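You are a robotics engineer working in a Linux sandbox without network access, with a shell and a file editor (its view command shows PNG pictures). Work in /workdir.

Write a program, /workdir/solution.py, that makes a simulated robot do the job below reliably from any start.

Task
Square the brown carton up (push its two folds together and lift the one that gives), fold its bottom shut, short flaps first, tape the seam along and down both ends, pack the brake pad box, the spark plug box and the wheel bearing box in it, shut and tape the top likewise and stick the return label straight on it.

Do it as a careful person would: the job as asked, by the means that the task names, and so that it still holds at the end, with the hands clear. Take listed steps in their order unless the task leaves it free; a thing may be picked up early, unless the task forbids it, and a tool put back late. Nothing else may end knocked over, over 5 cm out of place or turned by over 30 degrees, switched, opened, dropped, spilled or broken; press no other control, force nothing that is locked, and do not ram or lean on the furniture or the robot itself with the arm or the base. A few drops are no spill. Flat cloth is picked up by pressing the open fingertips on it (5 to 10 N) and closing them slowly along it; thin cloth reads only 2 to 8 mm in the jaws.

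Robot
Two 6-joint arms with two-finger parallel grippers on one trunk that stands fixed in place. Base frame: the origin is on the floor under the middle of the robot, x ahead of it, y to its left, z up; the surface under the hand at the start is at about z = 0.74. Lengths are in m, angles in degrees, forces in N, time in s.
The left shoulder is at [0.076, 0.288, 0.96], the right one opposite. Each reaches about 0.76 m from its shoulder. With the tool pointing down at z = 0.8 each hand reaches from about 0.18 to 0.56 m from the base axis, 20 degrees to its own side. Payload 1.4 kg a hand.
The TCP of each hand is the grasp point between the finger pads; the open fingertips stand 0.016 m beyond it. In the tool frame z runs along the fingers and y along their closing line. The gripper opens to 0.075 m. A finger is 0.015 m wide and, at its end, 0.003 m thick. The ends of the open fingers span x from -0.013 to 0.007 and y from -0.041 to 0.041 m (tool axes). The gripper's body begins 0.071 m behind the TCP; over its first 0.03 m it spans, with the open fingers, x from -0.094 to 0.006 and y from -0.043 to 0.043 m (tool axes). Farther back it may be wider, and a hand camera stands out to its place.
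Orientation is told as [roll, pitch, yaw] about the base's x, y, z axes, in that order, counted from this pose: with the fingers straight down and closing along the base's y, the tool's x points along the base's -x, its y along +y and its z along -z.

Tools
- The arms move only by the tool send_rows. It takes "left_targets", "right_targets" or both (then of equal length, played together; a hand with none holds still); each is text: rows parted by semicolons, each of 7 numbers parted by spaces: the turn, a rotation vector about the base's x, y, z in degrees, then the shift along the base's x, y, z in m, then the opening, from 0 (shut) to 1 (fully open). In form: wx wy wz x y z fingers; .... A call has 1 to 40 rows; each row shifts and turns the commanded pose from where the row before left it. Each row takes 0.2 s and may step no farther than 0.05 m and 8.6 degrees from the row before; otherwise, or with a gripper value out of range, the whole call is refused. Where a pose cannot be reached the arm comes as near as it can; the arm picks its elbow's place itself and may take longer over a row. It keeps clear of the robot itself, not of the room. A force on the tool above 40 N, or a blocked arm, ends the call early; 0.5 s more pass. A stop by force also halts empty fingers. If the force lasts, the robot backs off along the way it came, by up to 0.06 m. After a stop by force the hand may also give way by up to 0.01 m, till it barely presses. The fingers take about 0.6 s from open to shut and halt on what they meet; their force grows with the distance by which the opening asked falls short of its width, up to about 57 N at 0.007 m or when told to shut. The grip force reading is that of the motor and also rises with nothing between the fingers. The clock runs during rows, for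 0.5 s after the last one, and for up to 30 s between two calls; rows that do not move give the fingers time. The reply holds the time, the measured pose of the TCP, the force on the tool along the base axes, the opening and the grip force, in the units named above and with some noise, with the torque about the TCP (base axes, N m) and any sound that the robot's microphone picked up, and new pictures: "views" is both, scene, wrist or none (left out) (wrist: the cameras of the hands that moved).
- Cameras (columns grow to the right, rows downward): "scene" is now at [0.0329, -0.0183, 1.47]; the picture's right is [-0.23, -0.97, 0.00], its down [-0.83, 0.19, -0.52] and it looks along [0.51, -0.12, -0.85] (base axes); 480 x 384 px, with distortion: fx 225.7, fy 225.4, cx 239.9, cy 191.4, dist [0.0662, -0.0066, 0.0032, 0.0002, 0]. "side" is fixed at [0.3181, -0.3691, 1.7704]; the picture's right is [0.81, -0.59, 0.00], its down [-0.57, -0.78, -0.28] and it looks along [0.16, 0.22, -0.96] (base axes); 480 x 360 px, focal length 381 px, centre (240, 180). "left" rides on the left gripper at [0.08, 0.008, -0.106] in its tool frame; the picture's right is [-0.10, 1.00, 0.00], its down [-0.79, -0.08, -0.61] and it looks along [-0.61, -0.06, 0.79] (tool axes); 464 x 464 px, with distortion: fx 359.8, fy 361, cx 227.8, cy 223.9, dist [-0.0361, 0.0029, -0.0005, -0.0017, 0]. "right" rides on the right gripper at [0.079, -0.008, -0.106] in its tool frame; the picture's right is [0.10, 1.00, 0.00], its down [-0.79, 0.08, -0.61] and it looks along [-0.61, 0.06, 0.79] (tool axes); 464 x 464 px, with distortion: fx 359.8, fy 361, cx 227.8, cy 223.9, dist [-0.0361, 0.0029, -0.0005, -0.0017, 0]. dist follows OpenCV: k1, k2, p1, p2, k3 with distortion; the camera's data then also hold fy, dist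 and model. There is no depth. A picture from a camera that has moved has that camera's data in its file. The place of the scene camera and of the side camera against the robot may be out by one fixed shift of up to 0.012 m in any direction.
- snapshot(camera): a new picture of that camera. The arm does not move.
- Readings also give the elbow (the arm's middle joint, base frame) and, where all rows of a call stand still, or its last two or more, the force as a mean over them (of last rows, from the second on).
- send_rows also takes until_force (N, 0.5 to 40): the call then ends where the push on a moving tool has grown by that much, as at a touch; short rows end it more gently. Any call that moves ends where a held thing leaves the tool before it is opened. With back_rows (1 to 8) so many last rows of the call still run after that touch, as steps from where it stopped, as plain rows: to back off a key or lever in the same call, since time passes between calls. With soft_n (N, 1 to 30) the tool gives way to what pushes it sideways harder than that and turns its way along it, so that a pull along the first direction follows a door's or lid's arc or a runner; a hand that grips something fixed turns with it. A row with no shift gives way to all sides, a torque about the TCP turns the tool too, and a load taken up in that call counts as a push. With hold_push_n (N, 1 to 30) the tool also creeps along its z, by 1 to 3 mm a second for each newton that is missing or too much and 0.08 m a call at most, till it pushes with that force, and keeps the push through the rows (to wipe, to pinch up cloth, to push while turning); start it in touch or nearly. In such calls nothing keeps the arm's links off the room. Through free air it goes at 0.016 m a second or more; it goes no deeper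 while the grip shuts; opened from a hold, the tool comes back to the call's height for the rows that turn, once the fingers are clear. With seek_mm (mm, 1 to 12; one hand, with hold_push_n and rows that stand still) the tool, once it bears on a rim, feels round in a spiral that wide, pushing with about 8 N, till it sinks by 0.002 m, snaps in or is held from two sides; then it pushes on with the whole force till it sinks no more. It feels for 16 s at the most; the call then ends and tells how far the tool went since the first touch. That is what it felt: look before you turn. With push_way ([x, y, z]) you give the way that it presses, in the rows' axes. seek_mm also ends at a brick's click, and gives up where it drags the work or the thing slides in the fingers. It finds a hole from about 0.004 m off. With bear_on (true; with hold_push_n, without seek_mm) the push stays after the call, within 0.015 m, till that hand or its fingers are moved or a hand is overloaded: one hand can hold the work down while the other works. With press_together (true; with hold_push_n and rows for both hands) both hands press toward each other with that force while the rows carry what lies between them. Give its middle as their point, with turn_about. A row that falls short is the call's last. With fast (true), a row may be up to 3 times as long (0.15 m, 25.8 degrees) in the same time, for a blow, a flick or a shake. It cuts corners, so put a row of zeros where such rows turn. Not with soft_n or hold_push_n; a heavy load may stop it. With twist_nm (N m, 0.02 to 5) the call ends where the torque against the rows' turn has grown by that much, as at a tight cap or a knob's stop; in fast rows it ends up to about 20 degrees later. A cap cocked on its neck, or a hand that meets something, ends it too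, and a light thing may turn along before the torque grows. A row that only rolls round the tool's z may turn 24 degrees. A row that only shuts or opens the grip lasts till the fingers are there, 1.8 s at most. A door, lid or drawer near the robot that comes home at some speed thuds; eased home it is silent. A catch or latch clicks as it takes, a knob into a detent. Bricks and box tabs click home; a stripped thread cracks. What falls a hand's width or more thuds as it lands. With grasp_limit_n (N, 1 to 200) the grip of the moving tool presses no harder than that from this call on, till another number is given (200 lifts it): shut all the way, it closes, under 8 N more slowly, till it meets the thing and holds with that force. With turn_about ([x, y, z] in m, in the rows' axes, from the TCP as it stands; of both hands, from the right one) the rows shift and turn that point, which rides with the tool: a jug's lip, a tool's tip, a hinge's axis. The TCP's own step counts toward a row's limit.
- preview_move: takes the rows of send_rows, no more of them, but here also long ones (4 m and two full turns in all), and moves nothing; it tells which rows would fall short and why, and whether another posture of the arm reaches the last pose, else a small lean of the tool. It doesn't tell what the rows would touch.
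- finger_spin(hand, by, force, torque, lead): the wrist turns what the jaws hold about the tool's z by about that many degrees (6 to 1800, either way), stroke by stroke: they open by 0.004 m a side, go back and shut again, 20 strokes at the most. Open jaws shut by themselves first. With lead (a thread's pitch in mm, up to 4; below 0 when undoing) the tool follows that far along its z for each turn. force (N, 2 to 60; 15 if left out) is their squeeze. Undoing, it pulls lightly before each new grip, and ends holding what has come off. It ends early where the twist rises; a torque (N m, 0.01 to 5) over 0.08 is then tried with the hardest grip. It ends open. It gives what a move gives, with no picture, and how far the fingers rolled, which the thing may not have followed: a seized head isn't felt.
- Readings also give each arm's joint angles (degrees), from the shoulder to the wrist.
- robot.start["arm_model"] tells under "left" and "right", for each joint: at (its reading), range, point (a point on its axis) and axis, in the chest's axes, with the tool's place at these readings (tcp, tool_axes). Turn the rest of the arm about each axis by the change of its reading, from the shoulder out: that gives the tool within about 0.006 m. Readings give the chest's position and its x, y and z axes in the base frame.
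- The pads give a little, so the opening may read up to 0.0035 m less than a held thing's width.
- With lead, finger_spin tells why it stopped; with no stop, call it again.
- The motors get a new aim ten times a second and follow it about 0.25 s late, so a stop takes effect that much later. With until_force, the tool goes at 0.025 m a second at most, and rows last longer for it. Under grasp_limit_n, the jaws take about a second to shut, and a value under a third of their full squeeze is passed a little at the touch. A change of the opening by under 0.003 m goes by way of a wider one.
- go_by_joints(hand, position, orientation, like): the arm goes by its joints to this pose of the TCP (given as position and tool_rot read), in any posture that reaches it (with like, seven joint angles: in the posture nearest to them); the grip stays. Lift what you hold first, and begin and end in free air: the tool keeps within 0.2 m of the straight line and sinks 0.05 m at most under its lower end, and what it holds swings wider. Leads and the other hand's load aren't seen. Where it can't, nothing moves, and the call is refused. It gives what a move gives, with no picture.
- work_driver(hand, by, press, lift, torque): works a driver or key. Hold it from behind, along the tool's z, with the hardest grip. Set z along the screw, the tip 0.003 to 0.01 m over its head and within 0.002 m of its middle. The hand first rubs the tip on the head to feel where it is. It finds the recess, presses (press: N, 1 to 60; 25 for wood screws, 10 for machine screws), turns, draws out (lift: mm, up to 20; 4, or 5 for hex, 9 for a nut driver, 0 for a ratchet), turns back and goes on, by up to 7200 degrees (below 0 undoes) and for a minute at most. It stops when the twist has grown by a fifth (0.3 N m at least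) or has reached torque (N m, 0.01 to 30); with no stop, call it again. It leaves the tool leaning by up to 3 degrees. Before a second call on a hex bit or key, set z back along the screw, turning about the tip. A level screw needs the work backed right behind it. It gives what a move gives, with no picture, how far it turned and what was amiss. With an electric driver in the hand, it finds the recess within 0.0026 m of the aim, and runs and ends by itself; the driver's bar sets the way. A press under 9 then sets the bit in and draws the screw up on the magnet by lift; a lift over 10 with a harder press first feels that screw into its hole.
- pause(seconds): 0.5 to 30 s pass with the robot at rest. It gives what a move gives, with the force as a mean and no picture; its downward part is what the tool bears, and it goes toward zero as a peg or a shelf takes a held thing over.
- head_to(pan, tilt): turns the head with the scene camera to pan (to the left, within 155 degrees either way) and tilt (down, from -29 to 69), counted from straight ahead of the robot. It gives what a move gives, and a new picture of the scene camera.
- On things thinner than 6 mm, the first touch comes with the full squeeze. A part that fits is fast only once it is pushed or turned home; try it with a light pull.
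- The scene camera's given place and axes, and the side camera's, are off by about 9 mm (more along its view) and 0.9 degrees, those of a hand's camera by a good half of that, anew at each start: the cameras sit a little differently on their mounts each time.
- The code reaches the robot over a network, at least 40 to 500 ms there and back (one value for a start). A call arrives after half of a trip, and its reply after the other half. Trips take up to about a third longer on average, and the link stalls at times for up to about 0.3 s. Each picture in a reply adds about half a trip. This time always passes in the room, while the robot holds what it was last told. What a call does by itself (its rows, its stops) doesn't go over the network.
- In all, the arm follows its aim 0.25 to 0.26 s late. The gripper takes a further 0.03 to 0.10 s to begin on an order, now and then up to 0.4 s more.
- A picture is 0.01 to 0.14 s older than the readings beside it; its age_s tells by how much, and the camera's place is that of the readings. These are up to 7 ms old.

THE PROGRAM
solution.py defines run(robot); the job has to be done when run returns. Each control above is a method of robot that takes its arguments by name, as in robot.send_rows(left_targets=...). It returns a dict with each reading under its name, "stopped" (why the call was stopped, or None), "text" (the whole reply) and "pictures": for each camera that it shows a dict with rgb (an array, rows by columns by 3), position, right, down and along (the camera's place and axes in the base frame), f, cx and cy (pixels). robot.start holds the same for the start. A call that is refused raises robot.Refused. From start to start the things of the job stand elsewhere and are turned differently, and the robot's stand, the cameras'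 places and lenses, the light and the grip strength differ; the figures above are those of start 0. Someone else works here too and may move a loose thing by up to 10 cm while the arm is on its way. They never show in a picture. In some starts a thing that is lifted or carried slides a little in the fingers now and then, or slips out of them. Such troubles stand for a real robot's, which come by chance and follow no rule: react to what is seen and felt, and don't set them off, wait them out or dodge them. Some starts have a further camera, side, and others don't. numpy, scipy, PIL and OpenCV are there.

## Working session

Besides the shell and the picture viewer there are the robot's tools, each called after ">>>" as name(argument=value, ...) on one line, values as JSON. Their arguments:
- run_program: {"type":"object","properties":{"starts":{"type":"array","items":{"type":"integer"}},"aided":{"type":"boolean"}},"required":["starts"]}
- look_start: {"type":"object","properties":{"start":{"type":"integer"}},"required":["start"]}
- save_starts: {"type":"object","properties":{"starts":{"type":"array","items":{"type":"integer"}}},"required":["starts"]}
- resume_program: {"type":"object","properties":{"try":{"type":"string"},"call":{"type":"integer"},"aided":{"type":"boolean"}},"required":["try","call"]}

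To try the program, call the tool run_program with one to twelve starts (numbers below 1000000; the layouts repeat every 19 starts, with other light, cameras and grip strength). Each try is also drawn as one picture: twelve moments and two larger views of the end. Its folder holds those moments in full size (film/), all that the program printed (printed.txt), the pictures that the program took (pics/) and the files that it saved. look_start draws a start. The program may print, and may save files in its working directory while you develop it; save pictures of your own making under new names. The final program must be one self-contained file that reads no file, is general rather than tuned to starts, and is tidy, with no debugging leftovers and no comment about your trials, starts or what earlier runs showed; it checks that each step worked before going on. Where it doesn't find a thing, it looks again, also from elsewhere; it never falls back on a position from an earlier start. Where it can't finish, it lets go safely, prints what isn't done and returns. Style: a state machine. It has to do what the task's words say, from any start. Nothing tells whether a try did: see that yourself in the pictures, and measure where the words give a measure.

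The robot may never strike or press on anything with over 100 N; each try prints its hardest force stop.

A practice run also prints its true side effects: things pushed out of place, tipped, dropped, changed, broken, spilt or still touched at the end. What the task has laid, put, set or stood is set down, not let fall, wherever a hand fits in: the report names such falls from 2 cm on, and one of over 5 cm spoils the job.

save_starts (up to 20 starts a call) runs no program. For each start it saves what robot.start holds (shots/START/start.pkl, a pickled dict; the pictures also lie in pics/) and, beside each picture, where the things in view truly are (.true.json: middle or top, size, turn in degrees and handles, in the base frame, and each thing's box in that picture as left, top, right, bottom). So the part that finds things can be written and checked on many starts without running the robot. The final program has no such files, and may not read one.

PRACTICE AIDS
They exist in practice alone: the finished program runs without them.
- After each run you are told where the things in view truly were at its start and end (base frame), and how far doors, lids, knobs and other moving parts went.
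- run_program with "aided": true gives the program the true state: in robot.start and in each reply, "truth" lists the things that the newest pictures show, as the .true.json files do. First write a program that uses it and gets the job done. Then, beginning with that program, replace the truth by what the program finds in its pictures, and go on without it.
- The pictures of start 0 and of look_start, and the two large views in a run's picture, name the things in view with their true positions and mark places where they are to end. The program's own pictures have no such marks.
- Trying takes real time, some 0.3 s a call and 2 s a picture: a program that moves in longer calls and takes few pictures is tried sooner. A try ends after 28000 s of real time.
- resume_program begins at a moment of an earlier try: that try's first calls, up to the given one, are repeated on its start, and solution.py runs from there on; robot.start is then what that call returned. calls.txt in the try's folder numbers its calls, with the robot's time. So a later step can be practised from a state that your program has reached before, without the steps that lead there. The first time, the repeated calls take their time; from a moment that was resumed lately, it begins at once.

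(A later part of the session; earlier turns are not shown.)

```bash
cd /workdir; grep -v "^   K\|close\|clasp" runs/108_start85/dev.txt | cut -c1-150 | sed -n 12,75p; ls runs/108_start84 | tail -45 | head -30 | tr '\n' ' '
```

```text
   pinch ('left', 3, 30, 0.02, 18) 0.82
## 106 check_standing
## 108 fold_short
## 120 fold_long
## 156 take_gun
## 178 tape
   in hand [-0.0011 -0.001  -0.0036  1.9248  0.3776] 0.68
Trouble in tape: no tape comes off the roll ['step:2362', 'tape:2063', 'roll_on_wall:2047'].
## 207 recover
   in hand [ 0.0012 -0.0024  0.0022 -0.744   0.2106] 0.41
## 218 take_gun
## 228 tape
   in hand [-0.0017 -0.0014 -0.0018  1.4602 -0.1706] 0.62
Trouble in tape: no tape comes off the roll ['step:2362', 'tape:2063', 'roll_on_wall:2047'].
## 258 recover
   in hand [ 0.0015 -0.0015  0.0012 -0.4582  0.8765] 0.42
## 269 take_gun
## 279 tape
   in hand [-0.001  -0.0012 -0.003   1.5993  0.3653] 0.65
Trouble in tape: no tape comes off the roll ['step:2362', 'tape:2063', 'roll_on_wall:2047'].
## 308 recover
   in hand [ 0.001  -0.0018 -0.0004 -0.0693  0.8924] 0.42
## 319 take_gun
## 329 tape
   in hand [-0.0002 -0.001  -0.0031  1.3092  0.1113] 0.64
>344 rip >346 rip    in hand [-0.0006 -0.0028  0.0006  0.6359 -0.8494] 0.66
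>353 rip >354 rip >355 rip >357 rip ## 358 tape_end
   pin 0.79 0.9 [ 0.08 -0.06  0.05] [  90.   60. -135.]
   in hand [ 0.0007  0.0022  0.0005 -0.1034  0.8272] 0.65
>364 rip >366 rip >367 rip >368 rip >369 rip >370 rip    in hand [ 0.0002 -0.0011  0.002   0.2806 -0.1309] 0.56
>379 rip >380 rip >382 rip >386 snap    in hand [-0.      0.0001  0.0017 -0.334   0.8829] 0.45
## 396 check_tape
   tape [1. 1. 1.]
## 416 turn_over
   pinch ('left', 3, 30, 0.02, 28) 0.72
## 441 pack
   pack spark [-2.52 -1.27 -0.02  0.62]
left [0.4702 0.1621 0.7996] [-18.  30.  99.  20.  -1.  -2.] room 63.0 gap 0.019 45 own 0.019
left [ 0.3986 -0.1219  0.989 ] [-56.  47.  26.  78.   5. -43.] room 10.0 gap 0.046 46 own 0.046
   pack brake [-2.52 -1.27 -0.02  0.25]
   pack bearing [-2.78 -1.54 -0.29  0.95]
## 527 check_packing
   holds spark 13.0
   holds brake 4.1
   holds bearing 11.9
## 530 fold_short
## 554 fold_long
## 590 take_gun
   rest [ 0.39 -0.62  0.77] 34.99999999999999 0.64
   in hand [-0.004   0.0001 -0.0044  0.5598  0.1748] 0.35
## 640 tape
   in hand [-0.0011 -0.0013 -0.0019  1.8822 -0.1313] 0.67
Trouble in tape: no tape comes off the roll ['step:2362', 'tape:2063', 'roll_on_wall:2047'].
## 670 recover
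   in hand [ 0.0007 -0.0022  0.002  -0.464   0.4093] 0.42
## 681 take_gun
## 691 tape
   in hand [-0.0023 -0.0011 -0.0017  2.0181  0.0838] 0.64
Trouble in tape: no tape comes off the roll ['step:2362', 'tape:2063', 'roll_on_wall:2047'].
## 721 recover
   in hand [ 0.001  -0.0019  0.0006 -0.5378  0.2456] 0.39
## 731 take_gun
## 741 tape
   in hand [-0.0031 -0.001  -0.0019  2.0229 -0.4031] 0.66
c242_scene.png c246_scene.png c247_scene.png c249_right.png c251_scene.png c252_scene.png c253_scene.png c254_scene.png c258_scene.png c259_scene.png c261_right.png c263_scene.png c264_scene.png c265_scene.png c266_scene.png c270_scene.png c271_scene.png c273_right.png c275_scene.png c276_scene.png c277_scene.png c278_scene.png c282_scene.png c283_scene.png c285_right.png c287_scene.png c288_scene.png c289_scene.png c290_scene.png c294_scene.png 
```

```bash
cd /workdir; wc -l src/*.py; grep -n "^def \|^class " src/e_job.py
```

```text
   225 src/a_geo.py
   289 src/b_body.py
   240 src/c_model.py
   381 src/d_eyes.py
   234 src/d_view.py
  1043 src/e_job.py
  2412 total
16:class Job:
1039:def run(robot):
```

```bash
cd /workdir; sed -n 1,330p src/e_job.py
```

```text
# ---------------------------------------------------------------- the job

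PARKED = {h: (vec(0.17, 0.55 * SIDE[h], 1.02), tool(0, -15, 60 * SIDE[h])) for h in HANDS}
WORK_PLACES = {'short flaps': (-0.13, 84), 'long flaps': (-0.18, 64), 'turning': (-0.15, 90), 'packing': (-0.085, 92)}
TAPING_PLACES = np.array([(0.34, -0.21, 116), (0.37, -0.205, 120), (0.4, -0.185, 126), (0.43, -0.17, 131), (0.46, -0.15, 134)])
LABEL_LANE = -0.042
FLEX, PINNING, BOX_WEIGHT = 0.00033, 22.0, 2.0
PACKING_GRASP, BOX_GRASPS = (32, 0), [(lean, station) for station in (0, 0.45, -0.45) for lean in (20, 10, 32, 0, 42, -10, -20, -32)]
ENOUGH, MOST_VISITS, MOST_FAILURES, MOST_STRIPS = 0.4, 40, 8, 4
RETRIES = {'square': 'straighten', 'stand_up': 'check_standing', 'tape': 'take_gun', 'tape_end': 'check_tape', 'stick_label': 'take_label'}
BERTHS = {'spark': (-0.04, 0, -22), 'brake': (0.026, 0, 14), 'bearing': (0.015, 0.034, 8)}


class Job:
    """The state machine. Each state is a method that returns the name of the next one."""

    def __init__(self, body, eyes):
        self.body, self.eyes = body, eyes
        self.things, self.gun, self.gun_home, self.work_x, self.places = {}, None, None, None, {}
        self.blank, self.carton, self.former, self.face, self.steady = None, None, None, 'bottom', {'stand'}
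        self.grasp, self.gun_place, self.held, self.pinch, self.lag = None, None, None, None, np.zeros(6)
        self.failures, self.visits, self.interrupted = Counter(), Counter(), None

    # ------------------------------------------------------------ helpers

    def obstacles(self, without=()):
        """Blocks for all but the carton."""
        blocks = [block for name, block in self.things.items() if name not in without]
        if 'feeder' in self.things and 'label' not in without:
            blocks.append(standing(vec(*LABEL[:2] + 0.006, FEEDER[2]), label_on(self.things['feeder'])))
        return blocks + (gun_blocks(self.gun) if self.gun and 'gun' not in without else [])

    def bulk(self):
        """One block round the carton."""
        return self.carton.hull() if self.carton else blank_block(self.blank)

    def everything(self, without=()):
        own = self.carton.blocks(hollow=True) if self.carton else [blank_block(self.blank)] if self.blank else []
        return self.obstacles(without) + own

    def room_at(self, spots, spheres):
        """For each spot, the least gap between the things on the table and these spheres when shifted there."""
        return np.min([distance_to(spots[:, None] + spheres[:, :3], block) - spheres[:, 3] for block in self.obstacles()], axis=(0, 2))

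    def park(self):
        self.body.bring(PARKED, self.everything())
        self.body.settle()

    def see_all(self):
        eyes, view, ahead = self.eyes, self.eyes.look(), vec(0.5, -0.2, TABLE)
        eyes.find_table(view)
        self.things['stand'] = self.seek(eyes.stand, ahead, view)
        self.blank = self.seek(eyes.flat_blank, ahead, view)
        self.things['feeder'] = self.seek(eyes.feeder, ahead + 0.3 * Y, view)
        self.things.update({name: self.seek(partial(eyes.box, name=name), ahead + 0.3 * Y, view) for name in BOXES})
        self.gun = self.seek(eyes.gun, ahead - 0.35 * Y, view)

    def seek(self, find, near, view=None):
        """What find makes of the head's usual view or, failing that, of views by the hands and with the head turned."""
        hands, failure = sorted(HANDS, key=lambda h: -SIDE[h] * (near[1] + 0.15)), None
        looks = [lambda: view or self.eyes.look(), *(partial(self.look_at, h, near * (1, 1, 0) + TABLE * Z, -Z, 0.4) for h in hands),
                 *(partial(self.eyes.look, gaze=gaze) for gaze in OTHER_GAZES)]
        for look in looks:
            try:
                return find(look())
            except (Unseen, NoWay) as trouble:
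                failure = failure or trouble
            finally:
                self.park()
        raise failure

    def overview(self, handled=None):
        """A picture of the table without the arms, after which the loose things are known in their present places."""
        self.park()
        eyes, view = self.eyes, self.eyes.look(screens=self.carton.blocks() if self.carton else ())
        for name, block in self.things.items():
            if name == handled or name not in self.steady and eyes.has_left(view, [block._replace(half=0.9 * block.half)]):
                self.things[name] = self.seek(eyes.feeder if name == 'feeder' else partial(eyes.box, name=name), block.centre, view)
        if self.gun and (handled == 'gun' or eyes.has_left(view, gun_parts(self.gun, 0.046, 0.02))):
            self.gun = self.seek(eyes.gun, self.gun[0], view)
        view.screens = [DECK, *self.obstacles()]
        return view

    def see_blank(self):
        self.blank = self.seek(partial(self.eyes.blank, guess=self.blank), self.bulk().centre, self.overview())
        return self.blank

    def see_carton(self):
        """Find the carton where it should be or, after it was carried, as it was before."""
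        guesses = [carton for carton in (self.carton, self.former) if carton]
        self.carton, self.former = self.seek(partial(self.eyes.likeliest_carton, guesses=guesses), self.carton.centre, self.overview()), None
        return self.carton

    def approach(self, poses, watched=None):
        """Bring the hands up to the carton or another thing, and make sure that it has stayed in its place meanwhile."""
        self.body.bring(poses, self.everything())
        if self.eyes.has_left(self.eyes.look(), watched or ([self.carton.trunk()] if self.carton else blank_plates(self.blank))):
            raise Trouble('the thing that the hands came for has been moved')

    def drag(self, ways, axes, watched=None):
        """Press the fingertips on a thing and draw it along their ways, pulling the harder the more they lag."""
        body, pull = self.body, {h: 0 * Z for h in ways}

        def pressing(k, force, height=0.0):
            return {h: (*body.bearing(h, ways[h][k] + height * Z, axes[h], pull[h] - force * Z), 0) for h in ways}

        self.approach(pressing(0, 0, 0.04), watched)
        body.track([pressing(0, 0, 0.025), pressing(0, 0, 0.015)], step=0.015)
        body.follow(pressing(0, 7), step=0.012)
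        ways, last = {h: way + (body.tip(h) - way[0]) * (1, 1, 0) for h, way in ways.items()}, len(ways[min(ways)]) - 1
        for k in [*range(1, last), *[last] * 4]:
            body.follow(pressing(k, 7), step=0.015)
            misses = {h: (ways[h][k] - body.tip(h)) * (1, 1, 0) for h in ways}
            if k == last and max(map(np.linalg.norm, misses.values())) < 0.006:
                break
            pull = {h: np.clip(pull[h] + 70 * misses[h], -8, 8) for h in ways}
        ways, pull = {h: [ways[h][last] - misses[h]] for h in ways}, {h: 0 * Z for h in ways}
        body.follow(side_by_side([pressing(0, 4), pressing(0, 0, 0.05)]), step=0.02)

    def loosen(self, h, blocks, core, top, worth):
        """Draw a thing that a hand cannot grasp to where it can.

        The blocks cover the thing, the core lies within it, top is a spot on it, and worth rates each shift.
        """
        others = [block for block in self.everything() if not any(np.array_equal(block.centre, own.centre) for own in blocks)]
        rim, plans = np.vstack([outline(block) * (1, 1, 0) + (TABLE + 0.005) * Z for block in blocks]), []

        def room(shift):
            return min(self.eyes.within_table(rim[::4] + shift).min(), *(distance_to(rim + shift, block).min() for block in others))

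        for shift in [far * yawed(angle)[:, 0] for far in (0.025, 0.04, 0.06, 0.09, 0.12, 0.15) for angle in range(0, 360, 30)]:
            lack = min(room(k * shift) - min(room(0 * shift) + 0.01 * k, 0.01) for k in (0.2, 0.4, 0.6, 0.8, 1))
            plans.append((np.mean([min(worth(k * shift), 0.8) for k in (0.75, 1, 1.15)]) + 100 * min(lack, 0) - 3 * np.linalg.norm(shift), shift))
        shift = max(plans, key=lambda plan: plan[0])[1]
        print('   loosen', top.round(3), shift.round(3), max(plan[0] for plan in plans))  # DEV
        way = top + np.linspace(0, 1, 5 if np.linalg.norm(shift) < 0.1 else 9)[:, None] * (shift + 0.01 * unit(shift))
        options = leanings((15, 30, 45, 60), range(-150, 181, 30), (0, 45, -45, 90, -90))
        self.drag({h: way}, {h: self.best_axes(h, options, way[::2], others)}, core)

    def look_at(self, h, target, way, *distances):
        """A view of a point by a hand's camera from one of these distances, as nearly along a way as the arm allows."""
        p, R, sight = map(np.concatenate, zip(*(self.eyes.aims(h, target[None], distance, self.everything()) for distance in distances)))
        for k in np.argsort(-sight @ unit(way))[:4]:
            with suppress(NoWay):
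                self.body.bring({h: (p[k], R[k], 1.0)}, self.everything())
                return self.eyes.look(h)
        raise NoWay('the %s camera cannot be brought there' % h)

    def place(self, where):
        """The carton as near to a working place as the things on the table let it be."""
        x, y, toward = self.places[where]
        spots = np.array([vec(x + dx, y + dy, TABLE + 0.01) for dx in np.arange(-0.02, 0.04, 0.01) for dy in np.arange(-0.15, 0.04, 0.01)])
        half = vec(LENGTH / 2 + 0.01, WIDTH / 2 + (0.03 if toward < 100 else 0), 0)
        room = self.room_at(spots, np.c_[outline(Block(0 * Z, yawed(toward), half)), np.zeros(80)])
        spot = spots[np.argmax(np.minimum(room, 0.025) - 0.1 * np.linalg.norm(spots[:, :2] - (x, y), axis=1))]
        return self.carton.settled(*spot[:2], yawed(toward))

    def is_at(self, where, reach, degrees):
        goal = self.place(where)
        return (np.linalg.norm((goal.centre - self.carton.centre)[:2]) < reach
                and abs(wrap(heading(self.carton.axes[:, 0]) - self.places[where][2])) < degrees)

    def best_axes(self, h, options, tips, blocks, opening=0):
        """The first of these tool axes that leaves about the most room with the fingertips at each of the tips."""
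        R = np.repeat(options[:, None], len(tips), 1)
        worth = self.body.worth(h, behind(np.array(tips), R), R, [blocks] * len(tips), opening)
        return options[np.argmax(worth > worth.max() - 0.1)]

    def hover(self, h, poses, opening):
        """Bring a hand to the first of these poses that leaves about the most room."""
        worth = self.body.worth(h, *stacked([[pose] for pose in poses]), [self.everything()], opening, margin=0.01)
        self.body.bring({h: (*poses[np.argmax(worth > worth.max() - 0.1)], opening)}, self.everything())

    def clasp(self, h, way, frames, spot, openings):
        """The best way for a hand to bear on its end wall all along a way: its worth, tool axes in the frames', and opening.

        Two fingertips across the wall keep the carton from turning and shearing; shut fingers reach farther round.
        """
        gaps, way, frames = [0.008] * len(way) + [0.035] * 2, [*way, way[0], way[-1]], np.array([*frames, frames[0], frames[-1]])
        tips = np.array([pose.at(*spot + SIDE[h] * (LENGTH / 2 + gap) * X) for pose, gap in zip(way, gaps)])
        deck, found = DECK._replace(half=DECK.half + 0.012), []
        for opening in openings:
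            options, liking = [], []
            for slant in np.radians((25, 33, 41, 50) if opening else (36, 45, 55, 62, 68)):
                for around in np.radians(np.arange(0, 360, 10)):
                    lean = vec(0, math.cos(around), math.sin(around))
                    z = -SIDE[h] * X * math.cos(slant) - lean * math.sin(slant)
                    for flat in (np.cross(X, lean), np.cross(lean, X)):
                        options.append(np.column_stack([np.cross(flat, z), flat, z] if opening else [flat, np.cross(z, flat), z]))
                        liking.append(0.3 + 0.3 * abs(lean[2]) if opening else 0)
            R = frames @ np.array(options)[:, None]
            worth = self.body.worth(h, behind(tips, R), R, [self.obstacles() + pose.blocks() + [deck] for pose in way], opening, margin=0.01)
            worth = np.minimum(worth, 0.8) + liking
            found.append((worth.max(), options[np.argmax(worth)], opening))
        return max(found, key=lambda option: option[0])

    def carry(self, goal, squeeze=9.0):
        """Clasp the carton by its end walls and set it down at goal, or half way there if the hands have little room.

        To tip it, they clasp it near the side that has to come up, so that its weight swings it round, and roll it down.
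        """
        body, start, plans = self.body, self.carton, []
        if abs(goal.axes[2] @ start.axes[2]) < 0.5:
            spot, openings = 0.05 * goal.axes[2] - 0.018 * Z, (0,)
            way = start.way_to(goal.propped(24), 6, 0.014) + [goal.propped(16), goal.propped(8), goal]
            ways = [(way, most, (90 - most) / 100) for most in (90, 75, 62, 52)]
        else:
            spot, openings, way = 0 * Z, (0.65, 0), start.way_to(goal, 7, 0.003)
            ways = [(way, 180, 0), (start.way_to(start.way_to(goal, 3, 0)[2], 5, 0.003), 180, 0.35)]
        for way, most, drawback in ways:
            swings = [turn_of(pose.axes @ start.axes.T) for pose in way]
            frames = [turn(swing * most / max(np.linalg.norm(swing), most)) @ start.axes for swing in swings]
            found = {h: self.clasp(h, way, frames, spot, openings) for h in HANDS}
            plans.append((min(option[0] for option in found.values()) - drawback, way, frames, found))
            if plans[-1][0] + drawback > 0.7:
                break
        worth, way, frames, found = max(plans, key=lambda plan: plan[0])
        print('   clasp', [round(p[0], 2) for p in plans], [(found[h][1][:, 2].round(2), found[h][2]) for h in HANDS])  # DEV
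        if worth < -0.6:
            raise NoWay('the hands have no room to clasp the carton')

        def holding(k, force=0.0, gap=0.0, weight=0.0, height=0.0):
            tips = {h: way[k].at(*spot + SIDE[h] * (LENGTH / 2 + 0.005 + gap) * X) + height * Z for h in HANDS}
            return {h: (*body.bearing(h, tips[h], frames[k] @ found[h][1], weight * Z - SIDE[h] * force * way[k].axes[:, 0]), found[h][2]) for h in HANDS}

        self.approach(holding(0, gap=0.03))
        body.track([holding(0, gap=0.02), holding(0, gap=0.012)], step=0.015)
        body.follow(holding(0, squeeze), step=0.012, swing=3, rest=1)
        self.former, self.carton = start, way[-1]
        body.follow(side_by_side([holding(k, squeeze, weight=1.0) for k in range(1, len(way) - 1)]), step=0.012, swing=4)
        body.follow(holding(-1, squeeze, height=-0.005), step=0.008, swing=3)
        body.follow(side_by_side([holding(-1, height=-0.005), holding(-1, gap=0.03, height=-0.005)]), step=0.012, swing=3)

    def carry_by_flap(self, goal):
        """Take the empty carton to goal by a long flap, for a clasp would crush it while both ends are open.

        In a tipping, its low edge trails on the table and the flap bends, so that the hand need not turn as far.
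        """
        body, tipping = self.body, self.carton.axes[2, 2] < 0.5
        if not tipping:
            aim = goal.moved(goal.centre + np.clip(goal.centre - self.carton.centre, -0.018, 0.018) * (1, 1, 0), goal.axes)
        else:
            trailing = goal.moved(goal.centre + (0.042 if goal.legs else 0.012) * goal.axes[:, 1] - 0.01 * Y, yawed(-7 * goal.legs) @ goal.axes)
            aim = trailing.propped(11)
        way = self.carton.way_to(aim, 6, 0.003)[1:-1]

        def pinching(pose, grip, share, depth=0.035, bent=True):
            h, i, slant, station, bend = grip
            radial, normal = pose.flap_axes(i, (bend + 7) * share - bend if tipping else 0)
            z = -SIDE[h] * pose.axes[:, 0] * math.sin(math.radians(slant)) - radial * math.cos(math.radians(slant))
            y = normal * SIDE[h] * (1 if i == 3 else -1)
            R = np.column_stack([np.cross(y, z), y, z])
            reach = (FLAP - depth) * (radial if bent else pose.axes[:, 2])
            return behind(pose.hinge(i)[0] + SIDE[h] * station * pose.axes[:, 0] + reach, R), R

        plans = []
        for h in HANDS:
            grips = [(h, i, slant, station, bend) for bend in ((18, 28) if tipping else (0,)) for station in (0.02, 0.05, 0.075)
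                     for i in ((3,) if tipping else (2, 3)) for slant in (30, 40, 20, 50, 0)]
            paths = [[pinching(way[0], grip, 0, -0.025, False)] + [pinching(pose, grip, k / 5) for k, pose in enumerate(way)] for grip in grips]
            scenes = [self.obstacles() + pose.blocks(without=(2, 3)) for pose in way[:1] + way]
            worth = body.worth(h, *stacked(paths), scenes, 0.7, [body.aim[OTHER[h]]] * len(scenes), 0.012)
            best = np.argmax(worth > worth.max() - 0.15)
            plans.append((worth[best] - grips[best][4] / 100, grips[best], paths[best]))
        worth, grip, path = max(plans, key=lambda plan: plan[0])
        print('   pinch', grip, round(worth, 2))  # DEV
        if worth < -0.3:
            raise NoWay('the hands have no room at the long flaps')
        h = grip[0]
        self.approach({h: (*path[0], 0.9)})
        body.track([{h: pinching(way[0], grip, 0, depth, False)} for depth in (-0.01, 0.015, 0.035)], step=0.02)
        body.grip(h, 0, grasp_limit_n=30)
        if body.width(h) < 0.0008:
            raise Trouble('the hand missed the flap')
        self.former, self.carton = self.carton, goal
        body.follow({h: path[2:]}, step=0.02, swing=5)
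        body.track([{h: (path[-1][0] - 0.006 * Z, path[-1][1])}] * 2, step=0.008)
        body.grip(h, 0.9, grasp_limit_n=200)
        R = path[-1][1]
        body.follow({h: [(behind(goal.hinge(grip[1])[0] + (FLAP - depth) * Z + SIDE[h] * grip[3] * goal.axes[:, 0], R), R) for depth in (0.025, -0.03)]}, step=0.012)

    def shift_carton(self, where, state):
        if self.face == 'bottom' and max(self.carton.flaps[:2]) < 80:
            self.carry_by_flap(self.place(where))
        else:
            self.carry(self.place(where))
        self.see_carton()
        return state

    # ------------------------------------------------------------ states: squaring

    def survey(self):
        """Look at the table, then show the flat carton to the hands' cameras so that the arms and all cameras agree."""
        body, eyes = self.body, self.eyes
        self.park()
        self.see_all()
        views = []
        for h in HANDS:
            for pose in eyes.calibration_poses(h, self.blank, self.everything()):
                body.bring({h: pose}, self.everything())
                views.append(eyes.look(h, self.obstacles()))
            self.park()
        scene = eyes.look()
        if np.linalg.norm(eyes.flat_blank(scene).fold - self.blank.fold) > 0.006:
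            raise Trouble('the flat carton was moved')
        eyes.calibrate(views, scene, self.blank)
        self.see_all()
        self.plan_places()
        return 'clear'

    def plan_places(self):
        """Choose where the carton is worked on: on the table, and with room for the tape gun before the leaflet's stand."""
        table, stand = self.eyes.table[:, 0], self.things['stand']
        edge = float(table[np.abs(table[:, 1]) < 0.7, 0].min())
        self.work_x = float(np.clip(edge + 0.12, 0.39, 0.43))
        while self.work_x > edge + 0.1 and distance_to(vec(self.work_x + 0.13, -0.25, 0.76), stand) < 0.04:
            self.work_x -= 0.01
        ahead = {'turning': max(self.work_x, 0.415), 'packing': max(self.work_x - 0.03, 0.38)}
        self.places = {name: (ahead.get(name, self.work_x), *place) for name, place in WORK_PLACES.items()}
        for x in np.arange(np.clip(edge + 0.135, 0.405, 0.45), 0.335, -0.005):
            place = self.places['taping'] = [float(np.interp(x, TAPING_PLACES[:, 0], column)) for column in TAPING_PLACES.T]
            hub, axes = self.gun_at(-0.17, -0.05, -20, Carton(vec(*place[:2], TABLE + HEIGHT / 2), yawed(place[2])))
            if (distance_to(hub + GUN_SPHERES[:, :3] @ axes.T, stand) - GUN_SPHERES[:, 3]).min() > 0.03:
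                break

    def work_area(self, right=0.6, left=0.045):
        return Block(vec(self.work_x, (left - right) / 2, TABLE), np.eye(3), vec(0.14, (left + right) / 2, 0.19))
```

```bash
cd /workdir; sed -n 520,800p src/e_job.py
```

```text
                push += skew * (push @ across) * along
                body.follow({h: on_flap(h, goal, push), OTHER[h]: brace(-push * (1, 1, 0))}, step=0.015)
            raise Trouble('a long flap does not go down')

        self.approach({'right': straddling(0.04, gap=0.026, back=0.07), 'left': on_flap('left', carton.flaps[2], gap=0.025)})
        body.track([{'right': straddling(0.04, gap=0.026, back=back)} for back in (0.055, 0.03)], step=0.015)
        body.follow({'right': [straddling(0.025, -2 * Z, 0.02, 0.005), straddling(0, -5 * Z, 0.012), straddling(0, -5 * Z)],
                     'left': on_flap('left', carton.flaps[2])}, step=0.012)
        fold('left', lambda force: straddling(0, force - 5 * Z), 0.4)
        body.follow({'left': on_flap('left', 90, -11 * Z - 3 * across), 'right': straddling(0, gap=0.02)}, step=0.015)
        body.follow({'right': straddling(0.04, gap=0.026, back=0.075)}, step=0.02)
        carton.flaps[:3] = 92, 92, 90
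        body.bring({'right': on_flap('right', carton.flaps[3], gap=0.025)}, self.everything())
        body.follow({'right': on_flap('right', carton.flaps[3])}, step=0.012)
        fold('right', lambda force: on_flap('left', 90, force - 12 * Z), 0)
        body.follow({h: [on_flap(h, a) for a in (90, 70, 46)] + [on_flap(h, 46, gap=0.025)] for h in HANDS}, step=0.015)
        carton.flaps[2:] = 48, 48
        self.see_carton()
        return 'take_gun'

    # ------------------------------------------------------------ states: taping

    def gun_holding(self, gun, force=0 * Z):
        """The command under which the gun in the right hand is at this pose and its roller exerts that force."""
        return self.body.upheld('right', compose(gun, self.grasp), [(gun[0] + gun[1] @ ROLLER, force)])

    def grasp_worth(self, guns, grasp):
        """For each list of gun poses, how well the right hand can have this grasp at all of them."""
        p, R = stacked([[compose((gun[0] + height * Z, gun[1]), grasp) for gun in way for height in (0, 0.06)] for way in guns])
        return self.body.worth('right', p, R, [self.obstacles(without=['gun']) + [self.bulk()]] * p.shape[1], 0.75, margin=0.01)

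    def pick_gun(self, grasp):
        body = self.body
        p, R = compose(self.gun, grasp)
        self.hover('right', [(p + 0.08 * Z + offset * R[:, 0], R) for offset in (0.02, 0)], 0.75)
        self.gun = self.eyes.gun_close_by(self.eyes.look('right'), self.gun)
        self.gun_home = self.gun_home or self.gun
        body.descend('right', compose(self.gun, grasp))
        body.grip('right', 0, grasp_limit_n=200, rest=1)
        if not 0.012 < body.width('right') < 0.035:
            raise Trouble('the hand missed the handle of the tape gun')
        self.grasp, self.gun_place, self.gun = grasp, self.gun, None
        body.hold('right', grasp, GUN_SPHERES, GUN_WEIGHT)
        body.follow({'right': [self.gun_holding((self.gun_place[0] + height * Z, self.gun_place[1])) for height in (0.0, 0.04)]}, step=0.015)

    def check_grasp(self):
        self.grasp = self.eyes.gun_in_hand(self.eyes.look('right'), self.grasp)
        self.body.hold('right', self.grasp, GUN_SPHERES, GUN_WEIGHT)

    def put_gun(self, gun):
        body = self.body
        body.travel('right', compose((gun[0] + 0.04 * Z, gun[1]), self.grasp), self.everything())
        with suppress(Unseen):
            self.check_grasp()
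        body.follow({'right': [self.gun_holding((gun[0] + 0.01 * Z, gun[1])), compose((gun[0] - 0.004 * Z, gun[1]), self.grasp)]}, step=0.01)
        body.grip('right', 0.75)
        body.forget_load('right')
        self.grasp, self.gun = None, gun
        body.shift({'right': -0.07 * body.aim['right'][1][:, 2]}, step=0.015)

    def see_gun(self):
        self.overview('gun')
        return self.gun

    def move_gun(self, goal):
        """Take the gun to goal or, where it lies amiss after a fall, make it fit to be taken."""
        gun, grasps = self.gun, [gun_grasp(pitch, backward) for backward in (False, True) for pitch in (20, 30, 10, 40)]

        def worth(shift):
            return max(self.grasp_worth([[(gun[0] + shift, gun[1])]], grasp)[0] for grasp in grasps)

        if gun_roll(gun):
            self.right_gun()
        elif worth(0) < ENOUGH:
            self.loosen('right', gun_blocks(gun), gun_parts(gun, 0.046, 0.02), gun[0] + 0.026 * Z, worth)
        else:
            self.pick_gun(max(grasps, key=lambda grasp: min(self.grasp_worth([[gun, goal]], grasp)[0], 0.8)))
            self.put_gun(goal)

    def right_gun(self):
        """Roll a gun that stands on its edge or lies on the wrong side so far that it settles a quarter turn farther on."""
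        roll = gun_roll(self.gun)
        axes = turn((99 if roll == 180 else -0.36 * roll) * X)
        guns, room = self.gun_places(TABLE + (GUN_SPHERES[:, 3] - GUN_SPHERES[:, :3] @ axes[2]).max(), [yawed(toward) @ axes for toward in range(0, 360, 20)])
        plans = []
        for grasp in [gun_grasp(pitch, backward, roll) for backward in (False, True) for pitch in (20, 35, 50)]:
            worth = np.minimum(np.minimum(self.grasp_worth([[gun] for gun in guns], grasp), room), self.grasp_worth([[self.gun]], grasp)[0])
            worth -= [np.linalg.norm(gun[0] - self.gun[0]) for gun in guns]
            plans.append((worth.max(), grasp, guns[np.argmax(worth)]))
        worth, grasp, goal = max(plans, key=lambda plan: plan[0])
        print('   right', roll, [round(plan[0], 2) for plan in plans], goal[0].round(2), heading(goal[1][:, 0]))  # DEV
        if worth < -0.5:
            raise NoWay('the hand has no room to turn the tape gun over')
        self.pick_gun(grasp)
        self.put_gun(goal)

    def gun_places(self, height, attitudes):
        """Poses of the gun beside the work, and for each how much room it has there, from 1 for ample to 0 for none."""
        bulk = self.bulk()
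        blocks = [self.things['stand'], self.work_area(0.47), bulk._replace(half=bulk.half + 0.03 * np.abs(bulk.axes[2]))]
        guns = [(vec(x, y, height), axes) for axes in attitudes for x in np.arange(0.3, 0.6, 0.03) for y in np.arange(-0.75, -0.45, 0.025)]
        spots = np.array([np.vstack([outline(block)[::2] for block in gun_blocks(gun)]) for gun in guns])
        room = [self.eyes.within_table([gun[0] for gun in guns]) - 0.06, *(distance_to(spots, block).min(1) for block in blocks)]
        return guns, np.minimum(np.min(room, axis=0) / 0.025, 1)

    def gun_rest(self):
        """A place beside the work, and near its own, where the gun lies so that the hand can take it both ways round."""
        home = self.gun_home or self.gun
        guns, room = self.gun_places(home[0][2], [yawed(toward) for toward in range(35, 80, 8)])
        ways = [[gun, nudged(gun, (0.007, -0.01, 0))] for gun in guns]
        worth = np.min([room, *(self.grasp_worth(ways, gun_grasp(20, backward)) for backward in (True, False))], axis=0)
        worth -= [1.5 * np.linalg.norm(gun[0] - home[0]) for gun in guns]
        print('   rest', guns[np.argmax(worth)][0].round(2), heading(guns[np.argmax(worth)][1][:, 0]), worth.max().round(2))  # DEV
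        return guns[np.argmax(worth)]

    def take_gun(self):
        """Taping needs the hand's camera on the side of the gun's head; the wrist reaches that only once the gun is turned."""
        if min(self.carton.flaps[2:]) < 35:
            return 'fold_long'
        if not self.is_at('taping', 0.025, 5):
            return self.shift_carton('taping', 'take_gun')
        gun = self.see_gun()
        if gun_roll(gun) or self.grasp_worth([[gun]], gun_grasp(20, True))[0] < ENOUGH:
            self.move_gun(self.gun_rest())
            return 'take_gun'
        self.pick_gun(gun_grasp(20, True))
        return 'tape'

    def gun_at(self, station, height, lean, carton=None):
        """The gun with its roller over that station of the seam, at a height above the flaps."""
        carton = carton or self.carton
        return gun_rolling(carton.at(station, 0, TOP + height), carton.axes[:, 0], lean)

    def roll(self, station, height, lean, force=0 * Z, times=1):
        """Move the roller toward a place, learning what the arm lags behind. Returns its station and height."""
        body, arm, gun = self.body, self.body.arms['right'], self.gun_at(station, height, lean)
        for _ in range(times):
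            body.follow({'right': arm.chain(arm.angles(*self.gun_holding(gun, force))[0] + self.lag)[:2]}, step=0.012, swing=4)
            held = compose(body.pose('right'), invert(self.grasp))
            roller = held[0] + held[1] @ ROLLER
            miss = gun[0] + gun[1] @ ROLLER - roller
            give = unit(force) * (miss @ unit(force)) if force.any() else 0
            error = arm.angles(*compose((gun[0] - give, gun[1]), self.grasp))[0] - arm.angles(*body.pose('right'))[0]
            self.lag = self.lag + 0.6 * error * min(1, 0.012 / np.linalg.norm(miss - give + 1e-9))
            if np.linalg.norm(miss - give) < 0.005:
                break
        return (self.carton.axes.T @ (roller - self.carton.at(0, 0, TOP)))[[0, 2]]

    def roll_on_wall(self, station, heights, lean):
        """Roll over an end wall, and once more and harder unless the tape is heard to come off the roll. Returns the push."""
        inward, rips = -np.sign(station) * self.carton.axes[:, 0], self.body.sounds['rip']
        for push in (6.5 * inward, 9 * inward):
            for share, height in [(0.3, heights[0]), (0.65, heights[0])] + [(1, height) for height in heights]:
                if abs(self.roll(station, height, lean, share * push)[0]) < abs(station) - 0.022:
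                    raise Trouble('the carton gives way to the roller')
            if self.body.sounds['rip'] > rips:
                return push
            self.roll(1.08 * station, heights[0], lean, times=4)
        raise Trouble('no tape comes off the roll')

    def tape(self):
        """Roll up the right end wall and along half the seam, while the left hand holds both long flaps down."""
        body, carton = self.body, self.carton

        def on_seam(height, force, opening=0.5, back=0.0):
            return (*body.bearing('left', carton.at(0.08 + back, 0, TOP + height), carton.end_on(0, 43), -force * Z), opening)

        self.approach({'right': compose(self.gun_at(-0.175, -0.045, -20), self.grasp), 'left': on_seam(0.08, 0, 1)})
        raised = min(carton.flaps[2:]) < 75
        body.follow({'left': [on_seam(0.045, 4 * raised, 1), on_seam(0.02, 9 * raised, 1), on_seam(0.005, 13 * raised, 0.8), on_seam(0, 15)]}, step=0.012)
        self.lag = np.zeros(6)
        self.check_grasp()
        self.roll(-0.165, -0.045, -20, times=5)
        self.roll(-0.15, -0.045, -20, times=2)
        push = self.roll_on_wall(-0.136, (-0.045, -0.036, -0.027, -0.018), -20)
        self.roll(-0.138, -0.01, -18, 0.3 * push)
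        for way in ((-0.142, 0.008, -10), (-0.137, 0.018, 0), (-0.127, 0.022, 8), (-0.112, 0.02, 15)):
            self.roll(*way)
        self.check_grasp()
        for station in np.arange(-0.105, -0.02, 0.018):
            self.roll(station, ROLLER_RADIUS, 16, -7 * Z)
        carton.flaps = [90] * 4
        body.follow({'left': on_seam(0.03, 0, back=0.04)}, step=0.02)
        return 'tape_end'

    def pin(self, carton, grasp):
        """How the left hand best pins the carton down beside the seam while the gun passes: worth, fingertips and tool axes."""
        body, arm = self.body, self.body.arms['left']
        R = np.tile(leanings(range(20, 71, 10), range(-150, -59, 15), (0, 45, -45, 90, -90)), (3, 1, 1))
        tips = np.repeat([carton.at(station, -0.06, TOP) for station in (0.02, 0.055, 0.082)], len(R) // 3, 0)
        p = behind(tips, R)
        q, share = arm.yielding(p, R, [(tips, -PINNING * Z)])
        worth = 2 * body.worth('left', p[:, None], R[:, None], [self.obstacles() + [carton.trunk()]], 0, margin=0.01)
        worth = np.min([worth, share, arm.room(p, R) / 11, arm.room(*arm.chain(q)[:2]) / 8], axis=0)
        for way in ((0.03, 0.01, 32), (0.1, 0.01, 48), (0.148, 0, 60), (0.136, -0.052, 60)):
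            other = compose(self.gun_at(*way, carton), grasp)
            gaps = [body.gaps('left', angles, [], 0, other)[0] for angles in (arm.angles(p, R)[0], q)]
            worth = np.min([worth, gaps[0][:, 14:].min(1) / 0.015, gaps[0][:, 38:].min(1) / 0.045, gaps[1][:, 38:].min(1) / 0.045], axis=0)
        k = np.argmax(worth - 0.5 * np.abs((tips - carton.centre) @ carton.axes[:, 0] - 0.06))
        print('   pin', worth[k].round(2), share[k].round(2), (carton.axes.T @ (tips[k] - carton.centre)).round(2), Rotation.from_matrix(R[k] @ DOWN).as_euler('ZYZ', degrees=True).round())  # DEV
        return worth[k], tips[k], R[k]

    def tape_end(self):
        """Roll on along the seam and down the left end wall, and tip the gun there till it cuts the tape."""
        body = self.body
        _, tip, R = self.pin(self.carton, self.grasp)
        body.bring({'left': (behind(tip + 0.03 * Z, R), R, 0)}, self.everything())
        body.track([{'left': (behind(tip + 0.015 * Z, R), R)}] * 2, step=0.015)
        body.follow({'left': [body.bearing('left', tip, R, -force * Z) for force in (6, 14, PINNING)]}, step=0.015)
        self.check_grasp()
        for station, lean in ((-0.012, 22), (0.01, 28), (0.035, 32), (0.06, 36), (0.08, 42), (0.095, 46), (0.106, 50)):
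            rise = self.roll(station, ROLLER_RADIUS, lean, -7 * Z)[1] - ROLLER_RADIUS
        for station, height, lean in ((0.12, 0.014, 53), (0.135, 0.014, 57), (0.147, 0.004, 60)):
            self.roll(station, rise + height, lean)
        self.check_grasp()
        self.roll(0.147, rise - 0.018, 60, times=6)
        push = self.roll_on_wall(0.136, rise - vec(0.018, 0.027, 0.036, 0.045, 0.052), 60)
        snaps = body.sounds['snap']
        for lean, share in ((52, 1), (43, 0.8), (34, 0.6)):
            self.roll(0.136, rise - 0.052, lean, share * push)
            if body.sounds['snap'] > snaps:
                break
        for way in ((0.15, -0.052, lean - 3), (0.165, -0.05, min(lean - 5, 35)), (0.185, -0.04, 27)):
            self.roll(*way)
        body.follow({'left': (behind(tip + 0.05 * Z, R), R)}, step=0.02)
        body.bring({'left': PARKED['left']}, self.everything())
        self.put_gun(self.gun_place)
        return 'check_tape'

    def check_tape(self):
        """The tape has to lie on both long flaps and both end walls. On its legs, the carton is first turned to show these."""
        carton, top = self.see_carton(), HEIGHT / 2 + CARD
        if self.face == 'bottom' and not self.is_at('turning', 0.025, 8):
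            return self.shift_carton('turning', 'check_tape')
        shares = [self.eyes.taped(self.eyes.look(), carton, carton.seam())]
        for h in HANDS:
            wall = np.array([carton.at(SIDE[h] * (LENGTH / 2 + CARD), y, top - z) for z in (0.012, 0.018, 0.024, 0.03) for y in (-0.008, 0, 0.008)])
            shares.append(self.eyes.taped(self.look_at(h, wall.mean(0), -SIDE[h] * carton.axes[:, 0] - 0.5 * Z, 0.22, 0.26, 0.3), carton, wall))
        print('   tape', np.round(shares, 2))  # DEV
        if min(shares) < 0.7:
            print('The tape on the %s is not seen all along the seam and down both ends.' % self.face)
            if self.visits['tape_end'] < MOST_STRIPS or shares[0] < 0.7:
                return 'take_gun'
        return 'turn_over' if self.face == 'bottom' else 'take_label'

    # ------------------------------------------------------------ states: turning over and packing

    def turn_over(self):
        """Tip the carton away from the robot twice, so that it stands on its taped bottom."""
        carton = self.carton
        if carton.axes[2, 2] < -0.5:
            carton = self.carton = Carton(carton.centre, carton.axes @ turn(180 * X), [90] * 4)
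            self.face = 'bottom'
        if self.face == 'bottom':
            if not self.is_at('turning', 0.025, 8):
                return self.shift_carton('turning', 'turn_over')
            carton = self.carton = Carton(carton.centre, carton.axes @ turn(180 * X), legs=False)
            self.face = 'top'
        if carton.axes[2, 2] > 0.5:
            self.visits.clear()
            self.failures.clear()
            return 'pack'
        lying = carton.settled(self.work_x, self.places['turning'][1], yawed(90) @ turn(-90 * X))
        if carton.axes[2, 2] < -0.5 or carton.centre[0] < 0.335:
            self.carry(lying)
        else:
            self.carry_by_flap(self.place('packing'))
        self.see_carton()
        return 'turn_over'

    def reach_for(self, name, grasps, more=(), shift=0):
        """The best of these grasps of a box: its worth, the tool's pose in the box's axes, and the box with those axes."""
        box, blocks = self.things[name], self.everything([name])
        ways = [(box_grasp(turned, *grasp), turned) for grasp in grasps for turned in turnings(box)]
        p, R = stacked([[compose((box.centre + shift + height * Z, box.axes), grasp) for height in (0, 0.07)] for grasp, box in ways])
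        worth = np.minimum(self.body.worth('left', p, R, [[*blocks, *more]] * 2, 1.0, margin=0.008),
                           self.body.worth('left', p[:, :1] + 0.025 * Z, R[:, :1], [blocks], 1.0, margin=0.006, touching=False))
        return worth.max(), *ways[np.argmax(worth > worth.max() - 0.1)]

    def free_box(self, name):
        """Take a box to where it is out of the way and easy to take again. One that cannot be grasped is first drawn free."""
```

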